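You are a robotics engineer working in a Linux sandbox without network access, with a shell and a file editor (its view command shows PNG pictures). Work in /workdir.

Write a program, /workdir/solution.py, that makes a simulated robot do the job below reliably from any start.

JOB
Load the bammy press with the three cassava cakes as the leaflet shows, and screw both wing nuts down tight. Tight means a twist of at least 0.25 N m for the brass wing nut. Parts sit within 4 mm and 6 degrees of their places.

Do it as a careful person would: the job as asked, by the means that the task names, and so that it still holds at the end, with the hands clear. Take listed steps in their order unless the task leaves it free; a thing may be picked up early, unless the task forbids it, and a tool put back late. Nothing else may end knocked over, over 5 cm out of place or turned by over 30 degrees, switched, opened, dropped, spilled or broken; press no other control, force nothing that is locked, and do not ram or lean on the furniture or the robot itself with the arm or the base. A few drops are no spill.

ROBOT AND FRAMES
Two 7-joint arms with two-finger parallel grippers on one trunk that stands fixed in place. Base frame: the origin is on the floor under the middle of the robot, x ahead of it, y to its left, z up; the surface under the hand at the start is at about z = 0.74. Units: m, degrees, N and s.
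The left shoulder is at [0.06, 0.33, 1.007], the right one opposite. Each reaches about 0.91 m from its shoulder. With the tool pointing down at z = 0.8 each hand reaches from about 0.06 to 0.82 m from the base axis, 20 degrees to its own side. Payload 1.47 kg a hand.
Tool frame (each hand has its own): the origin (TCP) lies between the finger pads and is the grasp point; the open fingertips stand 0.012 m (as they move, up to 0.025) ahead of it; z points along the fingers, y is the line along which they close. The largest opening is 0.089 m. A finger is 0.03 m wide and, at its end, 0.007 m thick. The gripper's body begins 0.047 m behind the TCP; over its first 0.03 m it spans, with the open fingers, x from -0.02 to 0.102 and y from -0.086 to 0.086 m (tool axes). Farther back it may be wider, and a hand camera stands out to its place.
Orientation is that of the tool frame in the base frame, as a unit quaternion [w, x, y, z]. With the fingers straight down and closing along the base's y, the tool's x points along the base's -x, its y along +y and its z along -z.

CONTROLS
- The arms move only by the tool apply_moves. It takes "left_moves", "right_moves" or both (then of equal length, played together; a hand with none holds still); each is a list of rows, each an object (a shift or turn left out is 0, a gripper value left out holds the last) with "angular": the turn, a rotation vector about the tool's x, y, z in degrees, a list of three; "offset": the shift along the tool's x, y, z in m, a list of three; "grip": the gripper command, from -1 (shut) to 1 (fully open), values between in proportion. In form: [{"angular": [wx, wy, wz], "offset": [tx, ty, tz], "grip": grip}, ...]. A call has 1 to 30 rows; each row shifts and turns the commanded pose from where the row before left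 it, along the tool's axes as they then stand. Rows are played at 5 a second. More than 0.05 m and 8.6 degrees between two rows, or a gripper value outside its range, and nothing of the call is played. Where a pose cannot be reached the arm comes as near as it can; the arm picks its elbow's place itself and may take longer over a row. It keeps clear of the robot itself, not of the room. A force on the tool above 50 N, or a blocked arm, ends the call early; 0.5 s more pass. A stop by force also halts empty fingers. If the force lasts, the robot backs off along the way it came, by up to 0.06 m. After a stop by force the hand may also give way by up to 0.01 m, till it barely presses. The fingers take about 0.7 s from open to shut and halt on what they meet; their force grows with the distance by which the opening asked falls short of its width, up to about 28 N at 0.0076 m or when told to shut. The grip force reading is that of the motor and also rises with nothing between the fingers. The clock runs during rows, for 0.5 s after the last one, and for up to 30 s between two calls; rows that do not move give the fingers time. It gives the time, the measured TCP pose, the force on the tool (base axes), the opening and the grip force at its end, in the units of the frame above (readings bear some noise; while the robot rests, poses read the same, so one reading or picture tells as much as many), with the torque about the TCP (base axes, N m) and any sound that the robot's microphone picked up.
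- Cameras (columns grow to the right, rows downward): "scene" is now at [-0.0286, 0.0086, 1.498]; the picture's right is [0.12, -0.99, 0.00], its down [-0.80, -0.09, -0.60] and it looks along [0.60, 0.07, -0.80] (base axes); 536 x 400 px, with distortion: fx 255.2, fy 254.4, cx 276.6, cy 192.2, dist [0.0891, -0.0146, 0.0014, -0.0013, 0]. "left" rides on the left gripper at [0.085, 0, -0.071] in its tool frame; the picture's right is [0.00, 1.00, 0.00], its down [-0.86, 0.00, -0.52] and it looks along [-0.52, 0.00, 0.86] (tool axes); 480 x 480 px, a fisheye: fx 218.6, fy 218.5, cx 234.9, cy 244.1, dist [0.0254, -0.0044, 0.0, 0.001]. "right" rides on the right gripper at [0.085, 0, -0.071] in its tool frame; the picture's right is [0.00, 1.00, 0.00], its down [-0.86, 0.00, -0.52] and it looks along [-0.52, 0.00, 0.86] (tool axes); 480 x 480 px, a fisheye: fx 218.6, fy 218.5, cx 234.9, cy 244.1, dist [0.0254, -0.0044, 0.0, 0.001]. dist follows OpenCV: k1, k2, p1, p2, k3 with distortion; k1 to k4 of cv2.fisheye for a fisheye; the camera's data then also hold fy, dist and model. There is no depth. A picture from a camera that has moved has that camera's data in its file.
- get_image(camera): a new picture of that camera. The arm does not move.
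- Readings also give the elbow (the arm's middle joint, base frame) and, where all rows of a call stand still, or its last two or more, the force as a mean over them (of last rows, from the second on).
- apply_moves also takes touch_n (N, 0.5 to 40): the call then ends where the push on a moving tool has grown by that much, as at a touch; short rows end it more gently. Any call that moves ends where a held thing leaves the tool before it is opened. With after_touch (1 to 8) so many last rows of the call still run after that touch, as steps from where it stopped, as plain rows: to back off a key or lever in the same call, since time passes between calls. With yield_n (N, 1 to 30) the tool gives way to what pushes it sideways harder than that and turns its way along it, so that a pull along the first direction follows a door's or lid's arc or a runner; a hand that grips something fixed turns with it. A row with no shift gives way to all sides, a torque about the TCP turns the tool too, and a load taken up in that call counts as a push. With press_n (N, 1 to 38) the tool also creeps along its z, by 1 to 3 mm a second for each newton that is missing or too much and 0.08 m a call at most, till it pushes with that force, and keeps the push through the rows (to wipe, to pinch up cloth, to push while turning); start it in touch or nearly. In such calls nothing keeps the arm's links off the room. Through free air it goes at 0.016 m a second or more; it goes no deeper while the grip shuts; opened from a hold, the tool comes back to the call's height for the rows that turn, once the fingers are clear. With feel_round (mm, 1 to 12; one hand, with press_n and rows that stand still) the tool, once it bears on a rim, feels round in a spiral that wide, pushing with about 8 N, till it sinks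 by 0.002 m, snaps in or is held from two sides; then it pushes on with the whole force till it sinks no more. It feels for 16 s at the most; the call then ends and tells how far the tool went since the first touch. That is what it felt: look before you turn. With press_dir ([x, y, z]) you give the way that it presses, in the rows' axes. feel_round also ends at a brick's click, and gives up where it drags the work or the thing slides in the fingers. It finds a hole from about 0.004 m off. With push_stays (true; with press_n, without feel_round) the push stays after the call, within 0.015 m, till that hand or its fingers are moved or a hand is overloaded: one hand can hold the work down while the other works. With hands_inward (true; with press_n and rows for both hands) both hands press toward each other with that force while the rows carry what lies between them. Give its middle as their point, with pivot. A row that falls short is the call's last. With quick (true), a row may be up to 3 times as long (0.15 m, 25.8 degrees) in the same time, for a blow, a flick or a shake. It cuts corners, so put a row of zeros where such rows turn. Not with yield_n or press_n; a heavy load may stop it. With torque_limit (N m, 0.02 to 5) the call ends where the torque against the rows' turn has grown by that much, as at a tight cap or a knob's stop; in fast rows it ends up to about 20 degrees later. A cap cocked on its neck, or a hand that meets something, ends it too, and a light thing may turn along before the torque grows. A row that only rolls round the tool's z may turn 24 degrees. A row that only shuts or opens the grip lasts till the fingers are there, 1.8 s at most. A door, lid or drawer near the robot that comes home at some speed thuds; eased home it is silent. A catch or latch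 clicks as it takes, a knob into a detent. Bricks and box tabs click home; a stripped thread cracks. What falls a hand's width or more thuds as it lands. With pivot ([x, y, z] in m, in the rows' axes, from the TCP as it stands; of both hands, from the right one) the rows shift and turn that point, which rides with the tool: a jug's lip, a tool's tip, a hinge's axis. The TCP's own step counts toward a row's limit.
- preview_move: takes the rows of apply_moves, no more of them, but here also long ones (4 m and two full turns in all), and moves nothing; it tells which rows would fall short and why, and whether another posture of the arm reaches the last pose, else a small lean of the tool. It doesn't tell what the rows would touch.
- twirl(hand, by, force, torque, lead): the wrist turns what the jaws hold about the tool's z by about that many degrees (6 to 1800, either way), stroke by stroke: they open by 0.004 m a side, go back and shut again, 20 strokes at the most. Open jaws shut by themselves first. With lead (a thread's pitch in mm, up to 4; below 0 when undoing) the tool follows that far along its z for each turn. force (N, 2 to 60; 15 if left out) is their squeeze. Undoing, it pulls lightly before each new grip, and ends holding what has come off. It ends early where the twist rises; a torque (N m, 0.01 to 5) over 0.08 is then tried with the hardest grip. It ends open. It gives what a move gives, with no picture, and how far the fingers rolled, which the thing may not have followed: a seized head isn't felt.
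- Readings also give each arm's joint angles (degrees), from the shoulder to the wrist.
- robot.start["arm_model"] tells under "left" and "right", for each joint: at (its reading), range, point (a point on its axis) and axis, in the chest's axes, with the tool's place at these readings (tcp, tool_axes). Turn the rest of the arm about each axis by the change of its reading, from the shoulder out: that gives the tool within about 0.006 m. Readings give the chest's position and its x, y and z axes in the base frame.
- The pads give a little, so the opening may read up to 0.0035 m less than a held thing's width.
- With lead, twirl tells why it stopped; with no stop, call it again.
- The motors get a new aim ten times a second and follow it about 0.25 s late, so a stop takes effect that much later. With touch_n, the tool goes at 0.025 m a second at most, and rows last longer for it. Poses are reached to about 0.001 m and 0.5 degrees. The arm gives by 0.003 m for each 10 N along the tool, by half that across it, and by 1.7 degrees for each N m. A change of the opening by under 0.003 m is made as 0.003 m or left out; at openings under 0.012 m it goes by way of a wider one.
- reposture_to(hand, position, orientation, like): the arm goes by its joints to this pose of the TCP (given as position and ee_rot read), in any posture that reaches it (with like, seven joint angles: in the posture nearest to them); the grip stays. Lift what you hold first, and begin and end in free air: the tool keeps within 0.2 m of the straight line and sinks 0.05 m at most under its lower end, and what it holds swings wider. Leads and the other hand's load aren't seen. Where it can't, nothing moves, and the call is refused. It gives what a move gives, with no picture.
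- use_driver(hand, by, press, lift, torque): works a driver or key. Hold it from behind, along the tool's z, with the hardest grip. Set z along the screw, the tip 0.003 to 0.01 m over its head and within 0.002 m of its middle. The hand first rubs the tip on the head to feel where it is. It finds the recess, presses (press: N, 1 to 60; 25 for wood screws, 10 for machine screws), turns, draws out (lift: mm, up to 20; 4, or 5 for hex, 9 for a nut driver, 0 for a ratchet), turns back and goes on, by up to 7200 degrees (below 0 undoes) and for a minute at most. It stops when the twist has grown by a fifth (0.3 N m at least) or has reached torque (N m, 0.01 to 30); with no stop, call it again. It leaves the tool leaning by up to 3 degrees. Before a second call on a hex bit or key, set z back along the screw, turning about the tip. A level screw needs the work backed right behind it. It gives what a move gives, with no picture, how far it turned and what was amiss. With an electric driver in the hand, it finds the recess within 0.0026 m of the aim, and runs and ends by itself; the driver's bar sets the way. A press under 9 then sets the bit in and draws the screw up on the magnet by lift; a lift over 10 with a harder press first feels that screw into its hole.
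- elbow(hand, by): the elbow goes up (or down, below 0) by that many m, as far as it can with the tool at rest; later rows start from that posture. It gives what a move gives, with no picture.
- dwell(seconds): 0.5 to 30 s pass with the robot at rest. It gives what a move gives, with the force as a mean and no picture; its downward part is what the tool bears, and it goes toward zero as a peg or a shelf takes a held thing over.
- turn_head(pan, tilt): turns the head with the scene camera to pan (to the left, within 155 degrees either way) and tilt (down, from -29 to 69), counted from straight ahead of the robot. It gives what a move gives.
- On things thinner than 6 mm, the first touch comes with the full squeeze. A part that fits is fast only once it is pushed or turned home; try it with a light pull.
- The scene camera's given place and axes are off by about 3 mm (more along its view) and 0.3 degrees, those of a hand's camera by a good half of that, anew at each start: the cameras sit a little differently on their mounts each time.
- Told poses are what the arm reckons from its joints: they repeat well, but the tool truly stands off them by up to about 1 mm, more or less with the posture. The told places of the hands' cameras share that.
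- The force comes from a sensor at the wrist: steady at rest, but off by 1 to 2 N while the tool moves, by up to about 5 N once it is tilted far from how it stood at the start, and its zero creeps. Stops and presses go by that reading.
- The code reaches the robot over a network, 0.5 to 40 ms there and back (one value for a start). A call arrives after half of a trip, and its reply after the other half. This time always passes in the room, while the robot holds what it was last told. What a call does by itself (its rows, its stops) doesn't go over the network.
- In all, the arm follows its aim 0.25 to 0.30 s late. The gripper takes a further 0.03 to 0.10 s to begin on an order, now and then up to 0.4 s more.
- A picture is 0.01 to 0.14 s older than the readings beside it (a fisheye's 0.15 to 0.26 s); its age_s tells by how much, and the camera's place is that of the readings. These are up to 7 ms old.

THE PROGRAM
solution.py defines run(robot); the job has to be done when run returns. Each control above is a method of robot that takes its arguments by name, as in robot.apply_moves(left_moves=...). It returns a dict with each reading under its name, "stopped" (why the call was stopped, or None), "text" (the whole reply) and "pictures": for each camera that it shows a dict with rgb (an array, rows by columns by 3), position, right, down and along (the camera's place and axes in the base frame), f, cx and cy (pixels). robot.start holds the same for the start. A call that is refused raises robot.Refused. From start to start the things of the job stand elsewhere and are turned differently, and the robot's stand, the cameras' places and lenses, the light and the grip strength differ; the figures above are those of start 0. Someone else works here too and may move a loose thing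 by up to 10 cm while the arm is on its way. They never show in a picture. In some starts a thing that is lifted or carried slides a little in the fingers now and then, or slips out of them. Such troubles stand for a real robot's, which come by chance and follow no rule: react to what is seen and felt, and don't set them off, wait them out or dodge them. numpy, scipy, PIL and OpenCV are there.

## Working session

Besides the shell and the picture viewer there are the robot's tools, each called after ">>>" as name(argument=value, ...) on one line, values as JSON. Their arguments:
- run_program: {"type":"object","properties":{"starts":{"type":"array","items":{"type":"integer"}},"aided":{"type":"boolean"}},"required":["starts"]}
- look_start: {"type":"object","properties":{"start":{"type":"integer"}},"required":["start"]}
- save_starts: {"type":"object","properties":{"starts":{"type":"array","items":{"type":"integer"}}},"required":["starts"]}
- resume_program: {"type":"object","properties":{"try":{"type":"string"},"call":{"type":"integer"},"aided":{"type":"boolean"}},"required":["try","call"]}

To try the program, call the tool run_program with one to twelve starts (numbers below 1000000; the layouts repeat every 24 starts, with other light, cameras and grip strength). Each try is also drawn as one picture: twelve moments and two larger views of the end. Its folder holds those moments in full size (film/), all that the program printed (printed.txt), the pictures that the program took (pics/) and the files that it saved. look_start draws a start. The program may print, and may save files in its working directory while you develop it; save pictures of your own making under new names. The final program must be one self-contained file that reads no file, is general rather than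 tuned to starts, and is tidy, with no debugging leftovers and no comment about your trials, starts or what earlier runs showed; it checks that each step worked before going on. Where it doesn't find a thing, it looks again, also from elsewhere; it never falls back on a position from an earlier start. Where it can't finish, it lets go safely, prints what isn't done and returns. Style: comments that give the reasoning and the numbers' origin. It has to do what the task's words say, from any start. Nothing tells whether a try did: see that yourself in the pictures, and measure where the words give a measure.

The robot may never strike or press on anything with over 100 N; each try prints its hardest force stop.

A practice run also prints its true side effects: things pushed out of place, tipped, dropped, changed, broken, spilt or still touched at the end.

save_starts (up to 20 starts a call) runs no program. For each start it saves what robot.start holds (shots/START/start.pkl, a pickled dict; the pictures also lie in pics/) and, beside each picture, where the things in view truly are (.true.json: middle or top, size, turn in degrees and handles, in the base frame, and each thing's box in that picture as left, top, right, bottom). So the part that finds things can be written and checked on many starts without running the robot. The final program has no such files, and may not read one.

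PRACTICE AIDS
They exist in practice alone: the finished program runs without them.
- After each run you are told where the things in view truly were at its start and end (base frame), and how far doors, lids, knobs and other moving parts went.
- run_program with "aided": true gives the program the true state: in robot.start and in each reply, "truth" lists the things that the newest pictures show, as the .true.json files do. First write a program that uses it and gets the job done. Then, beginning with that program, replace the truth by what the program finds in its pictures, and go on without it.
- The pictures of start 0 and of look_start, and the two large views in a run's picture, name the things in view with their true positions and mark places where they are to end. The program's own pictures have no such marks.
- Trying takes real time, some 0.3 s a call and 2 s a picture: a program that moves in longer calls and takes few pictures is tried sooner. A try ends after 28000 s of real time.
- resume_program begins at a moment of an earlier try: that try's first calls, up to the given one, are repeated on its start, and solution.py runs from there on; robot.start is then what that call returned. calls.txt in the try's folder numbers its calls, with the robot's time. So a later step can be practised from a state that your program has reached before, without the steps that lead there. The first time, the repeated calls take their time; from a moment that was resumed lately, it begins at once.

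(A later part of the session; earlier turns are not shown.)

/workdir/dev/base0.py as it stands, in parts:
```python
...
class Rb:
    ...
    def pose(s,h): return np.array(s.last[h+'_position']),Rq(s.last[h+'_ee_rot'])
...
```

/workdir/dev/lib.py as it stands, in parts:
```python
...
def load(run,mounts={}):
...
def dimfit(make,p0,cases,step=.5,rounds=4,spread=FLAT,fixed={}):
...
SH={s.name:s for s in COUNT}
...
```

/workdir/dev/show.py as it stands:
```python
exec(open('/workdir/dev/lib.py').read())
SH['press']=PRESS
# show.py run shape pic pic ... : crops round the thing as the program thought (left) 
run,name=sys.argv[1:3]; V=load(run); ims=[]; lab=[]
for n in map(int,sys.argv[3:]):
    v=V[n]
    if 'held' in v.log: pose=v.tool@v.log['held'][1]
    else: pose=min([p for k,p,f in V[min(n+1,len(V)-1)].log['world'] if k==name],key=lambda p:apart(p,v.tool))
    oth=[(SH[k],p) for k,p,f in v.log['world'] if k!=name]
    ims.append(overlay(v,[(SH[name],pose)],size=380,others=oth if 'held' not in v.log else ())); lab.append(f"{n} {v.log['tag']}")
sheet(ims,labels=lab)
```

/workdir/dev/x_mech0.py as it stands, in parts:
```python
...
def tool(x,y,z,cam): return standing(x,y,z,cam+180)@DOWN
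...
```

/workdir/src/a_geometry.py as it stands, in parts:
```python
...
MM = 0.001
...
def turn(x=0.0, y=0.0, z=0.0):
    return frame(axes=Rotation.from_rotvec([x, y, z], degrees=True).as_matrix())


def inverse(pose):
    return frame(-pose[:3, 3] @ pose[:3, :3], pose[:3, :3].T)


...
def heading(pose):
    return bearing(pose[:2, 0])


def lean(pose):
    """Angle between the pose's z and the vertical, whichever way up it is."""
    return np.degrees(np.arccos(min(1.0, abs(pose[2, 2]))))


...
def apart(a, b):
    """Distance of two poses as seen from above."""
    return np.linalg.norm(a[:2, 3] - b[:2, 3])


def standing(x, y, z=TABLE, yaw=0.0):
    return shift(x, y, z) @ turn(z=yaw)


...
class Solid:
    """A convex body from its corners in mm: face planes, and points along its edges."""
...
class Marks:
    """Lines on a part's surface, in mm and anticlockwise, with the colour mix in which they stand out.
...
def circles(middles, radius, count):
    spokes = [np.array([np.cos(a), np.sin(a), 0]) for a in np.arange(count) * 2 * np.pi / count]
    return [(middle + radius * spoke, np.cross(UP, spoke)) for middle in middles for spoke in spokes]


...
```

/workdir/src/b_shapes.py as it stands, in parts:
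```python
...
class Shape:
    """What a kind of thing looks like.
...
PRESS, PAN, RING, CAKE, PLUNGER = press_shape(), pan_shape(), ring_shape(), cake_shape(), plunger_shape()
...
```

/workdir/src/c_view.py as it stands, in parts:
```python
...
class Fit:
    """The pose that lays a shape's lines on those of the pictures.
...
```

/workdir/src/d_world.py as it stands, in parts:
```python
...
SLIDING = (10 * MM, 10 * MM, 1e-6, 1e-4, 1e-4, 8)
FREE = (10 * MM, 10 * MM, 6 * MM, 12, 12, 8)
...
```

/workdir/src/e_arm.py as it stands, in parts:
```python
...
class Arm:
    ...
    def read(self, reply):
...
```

View /workdir/v/a.png

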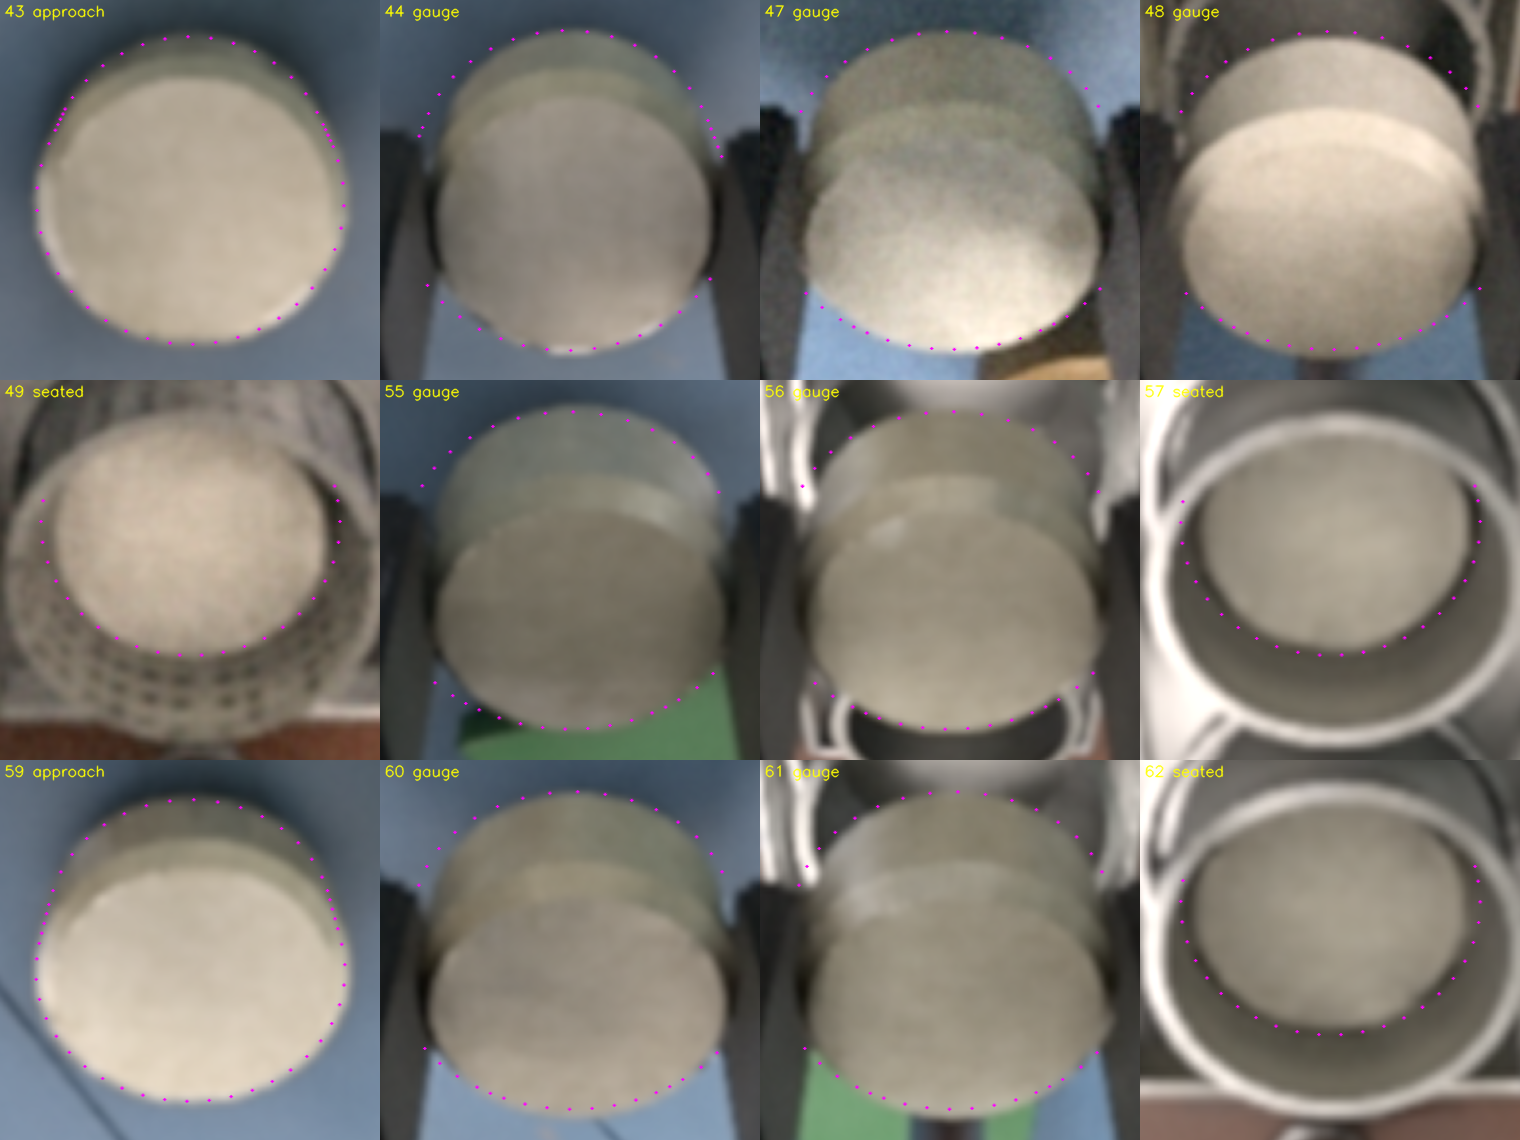

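```bash
cd /workdir && cat > dev/c2.py <<'E'
exec(open('/workdir/dev/lib.py').read())
SH['press']=PRESS
for run in sys.argv[1:]:
  V=load(run); P=[p for n,p,f in V[-1].log['world'] if n=='press'][0]; out=[]
  for v,nx in zip(V,V[1:]):
    if v.log['tag'] in('gauge','seated') and abs(v.tool[0,3]-P[0,3])<.01 and abs(v.tool[1,3]-P[1,3])<.16:
        oth=[(SH[n],p) for n,p,f in v.log['world'] if n!='press' and (f or v.log['tag']=='seated')]
        if 'held' in v.log: oth.append((SH[v.log['held'][0]],v.tool@v.log['held'][1]))
        f=Fit([v],PRESS,P,(.003,.003,1e-6,1e-4,1e-4,.3),(6,4,2.5,2),oth)
        d=(f.pose@inverse(P)@v.tool-v.tool)[:2,3]*1e3
        out.append(('\n'+v.log['hand'][0]+' '+v.log['held'][0] if 'held' in v.log else ' ->')+' %.2f n%d (%.1f,%.1f,%.2f)'%(f.score,f.count,*d,heading(f.pose)-heading(P)))
  print(run,''.join(out))
E
python dev/c2.py 013_start25 013_start26 013_start28; python dev/show.py 013_start26 plunger 64 65 66 67 69 70 71 72 ; cp v/a.png v/b.png;  python dev/show.py 013_start26 bar 85 86 87 88; cp v/a.png v/c.png; python dev/show.py 013_start26 nut 93 94 95 96; python -c "
import cv2,numpy as np
cv2.imwrite('v/a.png',np.vstack([cv2.imread('v/%s.png'%k) for k in 'bca']))"
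```

```text
013_start25 
l pan 0.00 n0 (-0.0,-0.0,0.00)
l pan 0.00 n0 (-0.0,-0.0,0.00) -> 0.98 n186 (-0.3,-0.1,-0.07)
l ring 0.51 n61 (-0.5,0.0,-0.08) -> 0.95 n132 (-0.1,0.1,-0.06)
l ring 0.91 n152 (-0.1,-0.1,-0.06) -> 0.93 n198 (-0.1,-0.2,-0.05)
l ring 0.74 n76 (0.5,-0.0,0.03) -> 0.86 n134 (0.4,-0.9,0.02)
r cake 0.83 n140 (-0.1,-0.1,-0.11)
013_start26 
r pan 0.00 n4 (0.0,0.0,0.00) -> 0.89 n186 (1.2,0.0,-0.06)
l ring 0.89 n62 (-0.2,0.0,0.14) -> 0.93 n133 (0.1,0.1,-0.01)
l ring 0.91 n153 (0.2,-0.2,-0.03) -> 0.93 n199 (0.1,0.5,-0.02)
l ring 0.74 n74 (0.5,0.0,-0.00) -> 0.90 n134 (0.2,-1.1,0.05)
l cake 0.93 n72 (-0.1,0.0,0.02) -> 0.97 n138 (-0.1,0.1,-0.03)
r cake 0.93 n161 (1.1,0.1,-0.08) -> 0.98 n192 (1.0,0.2,-0.11)
r cake 1.00 n72 (1.3,-0.0,-0.06) -> 0.99 n138 (1.0,-0.1,-0.13)
l plunger 0.99 n86 (0.1,-0.0,-0.02) -> 1.00 n92 (-0.0,-0.6,0.02)
r plunger 0.95 n132 (0.9,0.1,-0.10) -> 0.94 n155 (1.1,-0.0,-0.05)
l plunger 0.97 n116 (-0.1,-0.1,0.03) -> 0.97 n143 (0.0,-0.4,-0.06)
l bar 0.93 n83 (0.2,0.4,0.02) -> 0.95 n160 (-0.2,0.2,0.02)
l nut 0.79 n124 (0.7,0.2,-0.05) -> 0.50 n113 (0.2,-0.2,0.04)
r nut 0.99 n102 (0.6,0.1,-0.07)
013_start28 
l pan 0.00 n0 (0.0,0.0,0.00)
l pan 0.00 n0 (0.0,0.0,0.00)
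l pan 0.00 n0 (0.0,0.0,0.00)
l pan 0.00 n0 (0.0,0.0,0.00) -> 0.93 n180 (0.5,0.1,-0.13)
l ring 0.50 n60 (-1.0,0.0,-0.05) -> 0.97 n130 (0.0,1.0,-0.06)
l ring 0.93 n154 (-0.3,0.4,-0.06) -> 0.97 n188 (-0.2,0.1,-0.07)
l ring 0.97 n68 (0.6,-0.0,-0.10) -> 0.88 n132 (0.3,-0.4,-0.02)
l cake 0.78 n140 (0.1,0.4,-0.10) -> 0.89 n195 (0.3,0.3,-0.15)
l cake 0.93 n163 (-0.5,0.4,-0.06) -> 0.99 n202 (-0.1,0.3,-0.08)
r cake 0.77 n71 (1.2,-0.0,-0.03)
```

View /workdir/v/a.png

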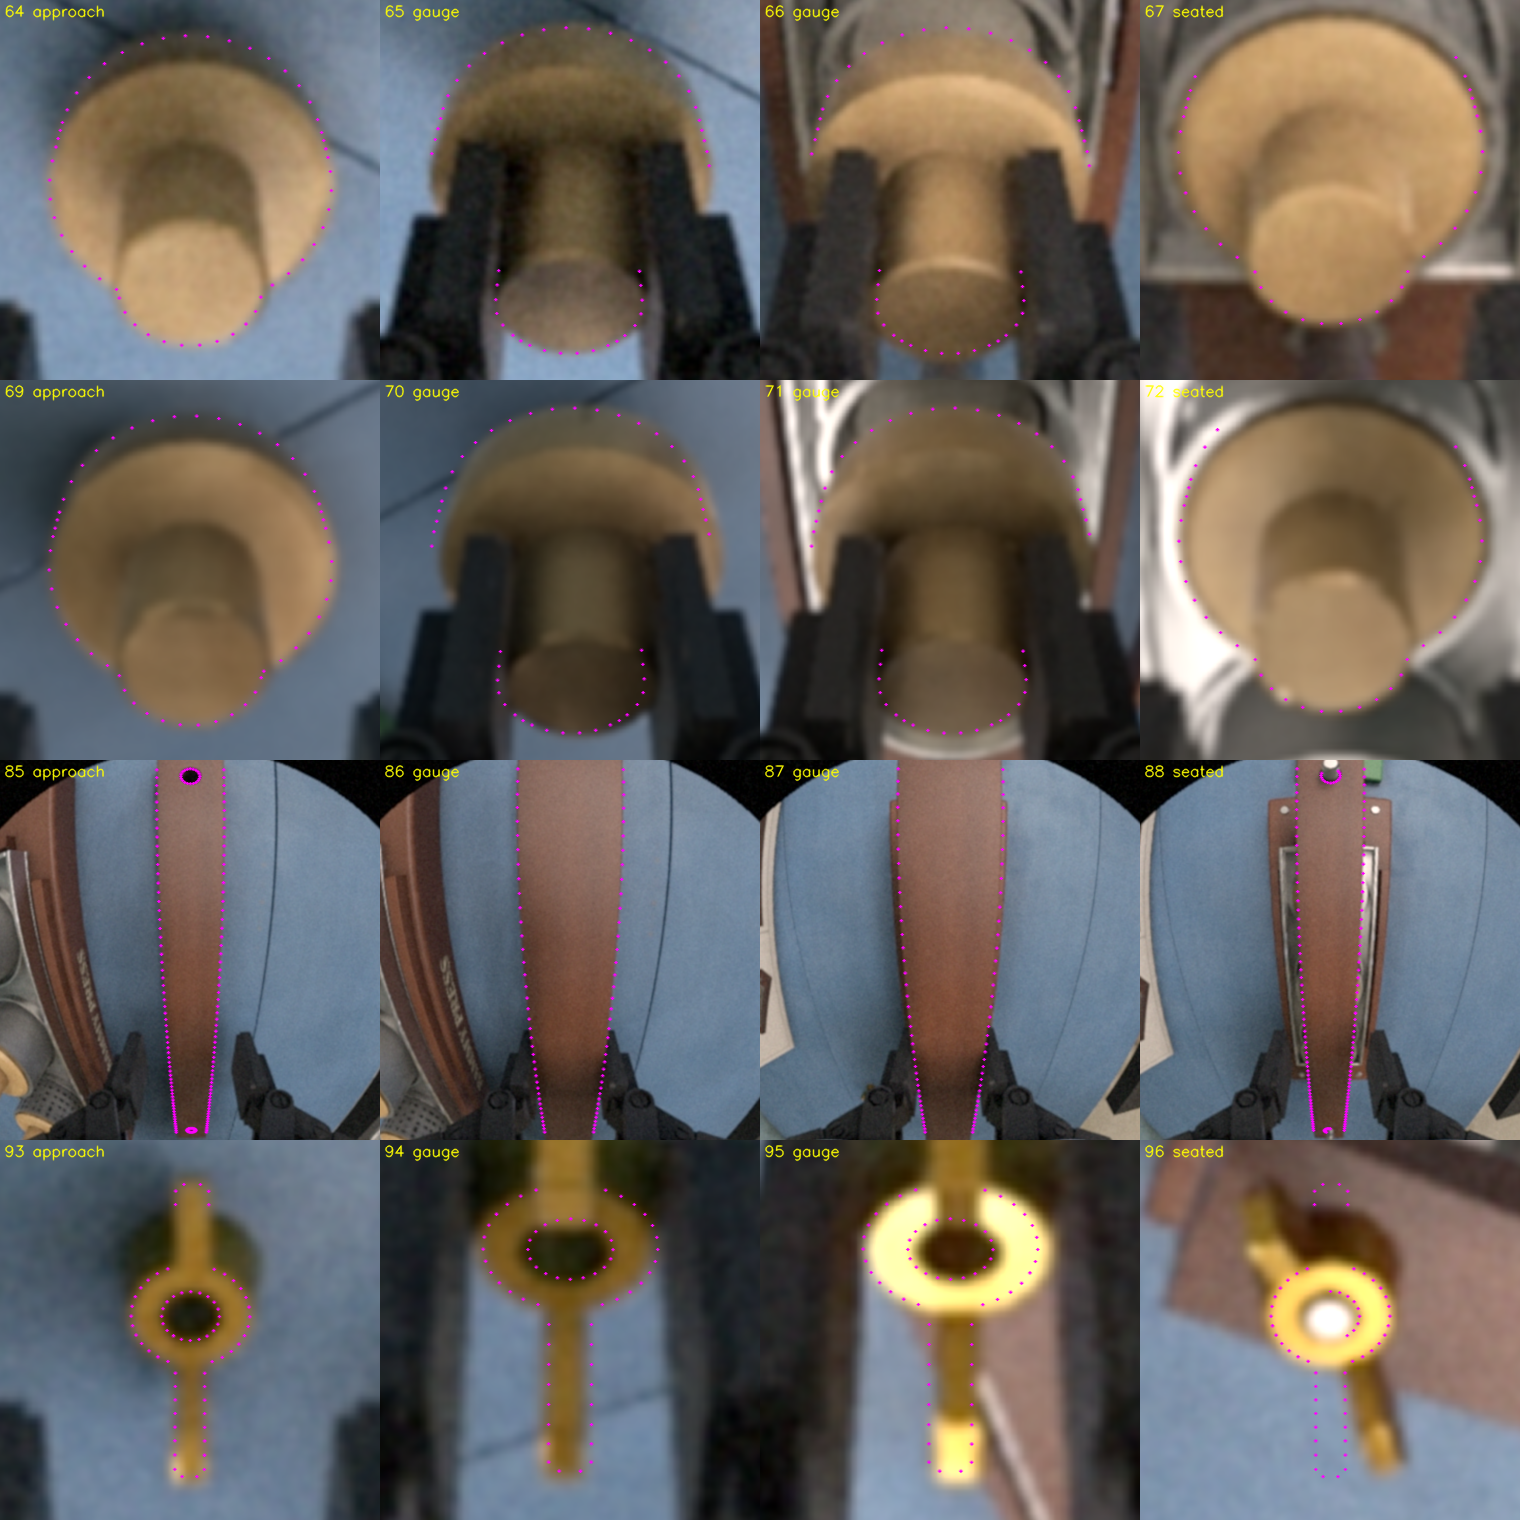

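```bash
cd /workdir && cat > dev/c3.py <<'E'
exec(open('/workdir/dev/lib.py').read())
SH['press']=PRESS
RUNS=['013_start25','013_start26','013_start28']; VV=[load(r) for r in RUNS]
def near(v,name,w=None): return min([p for k,p,f in (w or v).log['world'] if k==name],key=lambda p:apart(p,v.tool))
def table_cases(name):
    C=[]
    for V in VV:
        for i,v in enumerate(V):
            if v.log['tag']=='gauge' and v.log['held'][0]==name and V[i-1].log['tag']=='approach':
                p=near(V[i-1],name,v)
                if lean(p)<1 and lean(v.tool)<15: C.append((V[i-2:i],p))
    return C
which=sys.argv[1]
if which=='a':
    dimfit(cake_shape,dict(r=24.8,h=21.5,c0=2.7,c1=2.2,d0=3.5,d1=2),table_cases('cake')[:6],step=.5,rounds=3)
    dimfit(plunger_shape,dict(r=25.5,h=16.8,c0=2.5,d0=2.7,c1=1,kr=11.2,kh=45.7,kc=1),table_cases('plunger'),step=.5,rounds=3)
    dimfit(nut_shape,dict(r1=8,h=12,hr=3.9,b=22.5,bz=17.5,c=18.3,cz=23.7,d=14.4,dz=22.3),table_cases('nut'),step=.5,rounds=3)
    dimfit(bar_shape,dict(hy=17,hr=4.8,hd=148),table_cases('bar'),step=.3,rounds=3)
else:
    C=[]
    for V in VV:
        P=near(V[-1],'press'); U=[v for v in V if v.log['tag'] in('seated','calibrate') and v.log['hand']=='left' and v.log['mount'].any()][:4]
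        if len(U)>1: C.append((U,P))
    dimfit(press_shape,dict(hx=170.6,hy=54.9,nx=158,ny=40,nz=31.2,nr=3.3),C,step=.3,rounds=3)
    dimfit(pan_shape,dict(hx=119.6,hy=40.8,top=18),table_cases('pan')[:4],step=.3,rounds=3)
    dimfit(ring_shape,dict(r=27.7,w=3.0),table_cases('ring')[:6],step=.3,rounds=3)
    def seated_cake(r=22.3,h=22): return Shape('cake',CAKE.solids,marks=[Marks(circles([(0,0,h)],r,48),(.5,.5,0))])
    C=[([v],near(v,'cake',nx)) for V in VV for v,nx,pv in zip(V[1:],V[2:],V) if v.log['tag']=='seated' and pv.log['held'][0]=='cake']
    p,C=dimfit(seated_cake,dict(r=22.3),C,step=.4,rounds=3)
    for c in C:
        v=c[0][0]; oth=[(SH[k],q) for k,q,f in v.log['world'] if k!='cake']
        f=Fit([v],seated_cake(**p),c[1],SLIDING,others=oth); g=Fit([v],seated_cake(**p),f.pose,FREE,others=oth); print('%.2f n%d'%(f.score,f.count),(f.pose-near(v,'ring'))[:2,3]*1e3,'%.2f dz %.1f lean %.1f'%(g.score,(g.pose-f.pose)[2,3]*1e3,lean(g.pose)))
    def squeezed(sx=1,sy=.9,sz=1):
        b=Solid(CAKE.corners/MM*(sx,sy,sz)); return Shape('cake',[b],outlined=[b],mix=CAKE.mix)
    C=[([v],v.tool@v.log['held'][1]@turn(z=-heading(inverse(v.log['held'][1]))*0),[.002,.002,1e-6,1e-4,1e-4,1e-4]) for V in VV for v,pv in zip(V[1:],V) if v.log['tag']=='gauge' and pv.log['tag']=='approach' and v.log['held'][0]=='cake' and lean(v.tool)<2]
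    C=[(c[0],standing(*c[1][:3,3],heading(c[0][0].tool)),c[2]) for c in C]
    def sq(sx=100,sy=90,sz=100): return squeezed(sx/100,sy/100,sz/100)
    p,C=dimfit(sq,dict(sx=100,sy=90,sz=100),C,step=1.5,rounds=3)
    print([round(Fit(c[0],sq(**p),c[1],c[2]).score,2) for c in C])
E
(python dev/c3.py a > v/c3a.txt 2>&1 &); timeout 560 python dev/c3.py b; cat v/c3a.txt; grep -E "stroke|tighten" runs/013_start26/debug.txt | cut -c1-130
```

```text
start 0.39651361818957837
press_shape 0.363 {'hx': 170.67, 'hy': 55.09, 'nx': 157.78, 'ny': 40.12, 'nz': 31.68, 'nr': 3.6}
start 0.3304883318105829
pan_shape 0.246 {'hx': 120.64, 'hy': 40.92, 'top': 18.18}
start 0.19574186053178005
ring_shape 0.179 {'r': 27.88, 'w': 2.34}
start 0.4022740346001132
seated_cake 0.371 {'r': 21.9}
0.90 n41 [0.9711 1.0344] 0.85 dz 0.9 lean 2.2
0.80 n35 [0.4157 0.6594] 0.81 dz -2.8 lean 2.5
0.94 n35 [-0.1007  0.5977] 0.95 dz -1.0 lean 1.6
0.82 n40 [ 1.4483 -0.585 ] 0.77 dz 1.5 lean 2.8
0.84 n45 [-0.4694  0.9916] 0.81 dz 1.3 lean 1.8
start 0.6536208836675658
sq 0.485 {'sx': 103.0, 'sy': 90.36, 'sz': 100}
[0.69, 0.6, 0.76, 0.71, 0.56, 0.6, 0.71]
start 0.3739239905328442
cake_shape 0.337 {'r': 24.8, 'h': 22.32, 'c0': 2.7, 'c1': 1.7, 'd0': 3.82, 'd1': 2}
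start 0.42510999092654367
plunger_shape 0.393 {'r': 25.5, 'h': 17.9, 'c0': 2.5, 'd0': 2.8, 'c1': 1.5, 'kr': 11.7, 'kh': 45.5, 'kc': 1}
start 0.28642563271851024
nut_shape 0.266 {'r1': 8, 'h': 12.5, 'hr': 3.78, 'b': 22.32, 'bz': 17.32, 'c': 17.8, 'cz': 23.2, 'd': 14.4, 'dz': 22.3}
start 0.2606667395610528
bar_shape 0.215 {'hy': 16.77, 'hr': 5.1, 'hd': 148.3}
   stroke 0 #493 t 652 w 18.9 sq 27.8 F -0.4 -3.9 4.7 T -0.01 0.09 0.04 err -0.3 -0.7 1.0 | -0.0 -0.3 -180.0  
   stroke 1 #498 t 660 w 17.3 sq 27.7 F -4.0 0.0 5.2 T 0.05 0.24 0.04 err -0.4 -1.4 1.8 | -0.4 -0.3 -179.6  
   stroke 2 #503 t 668 w 17.7 sq 28.1 F 0.8 -2.4 3.2 T 0.03 0.18 0.01 err -0.1 -0.7 -0.8 | -0.4 0.2 180.0  
   stroke 3 #508 t 676 w 17.9 sq 28.1 F -0.3 0.7 1.3 T 0.17 0.17 0.00 err -0.1 -0.1 -1.9 | -0.0 -0.0 -179.6  
   stroke 4 #513 t 684 w 17.9 sq 28.0 F -0.1 0.1 2.8 T 0.08 0.10 0.03 err 0.0 -0.4 -2.8 | 0.0 0.3 -179.7  
   stroke 5 #518 t 691 w 18.4 sq 28.5 F 0.7 -3.1 2.7 T 0.15 0.16 -0.01 err -0.1 -0.4 -3.7 | 0.4 -0.2 -179.8  
   stroke 6 #523 t 699 w 17.9 sq 28.0 F -0.4 -0.3 2.9 T 0.09 0.10 -0.02 err -0.2 -0.3 -3.6 | -0.2 -0.4 -179.8  
   stroke 7 #528 t 706 w 18.4 sq 27.0 F 0.8 0.1 2.8 T 0.11 0.16 -0.01 err -0.2 0.0 -5.0 | 0.2 -0.3 -179.4  
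   stroke 8 #533 t 714 w 17.9 sq 27.9 F -0.4 -2.8 2.0 T 0.10 0.10 -0.04 err -0.3 -0.5 -5.0 | -0.5 -0.2 -179.6  
   stroke 9 #538 t 721 w 17.9 sq 27.9 F 0.0 -2.6 3.0 T 0.11 0.08 -0.04 err -0.3 -0.8 -5.9 | 0.3 -0.0 -179.6  
   stroke 10 #543 t 729 w 17.9 sq 27.8 F 0.4 -3.0 2.1 T 0.09 0.11 0.03 err -0.3 -0.5 -6.6 | 0.5 -0.1 -179.4  
   stroke 11 #548 t 736 w 17.9 sq 28.1 F -3.0 -0.1 2.4 T 0.12 0.20 0.03 err 0.2 -0.3 -6.8 | -0.4 0.6 -179.7  
   stroke 12 #553 t 742 w 18.4 sq 28.0 F -0.1 1.6 2.6 T 0.07 0.13 -0.17 err 0.1 0.0 -5.6 | -0.2 0.3 34.5 stopped in row 4 (left ha
   tighten #554 t 744 w 18.4 sq 27.8 F -0.8 0.4 4.4 T 0.07 0.11 -0.03   
   tighten #555 t 745 w 17.9 sq 28.1 F -0.9 0.1 3.7 T 0.09 0.15 -0.05   
   tighten #556 t 746 w 17.7 sq 28.4 F -1.4 0.6 5.6 T 0.12 0.15 -0.06   
   tighten #557 t 747 w 17.3 sq 28.3 F -1.3 0.9 5.1 T 0.07 0.11 -0.07   
   tighten #558 t 748 w 16.8 sq 27.6 F -0.1 -0.3 4.2 T 0.11 0.09 0.15   
   tighten #559 t 749 w 17.3 sq 27.9 F -2.7 -0.7 4.9 T 0.11 0.15 0.45   
```

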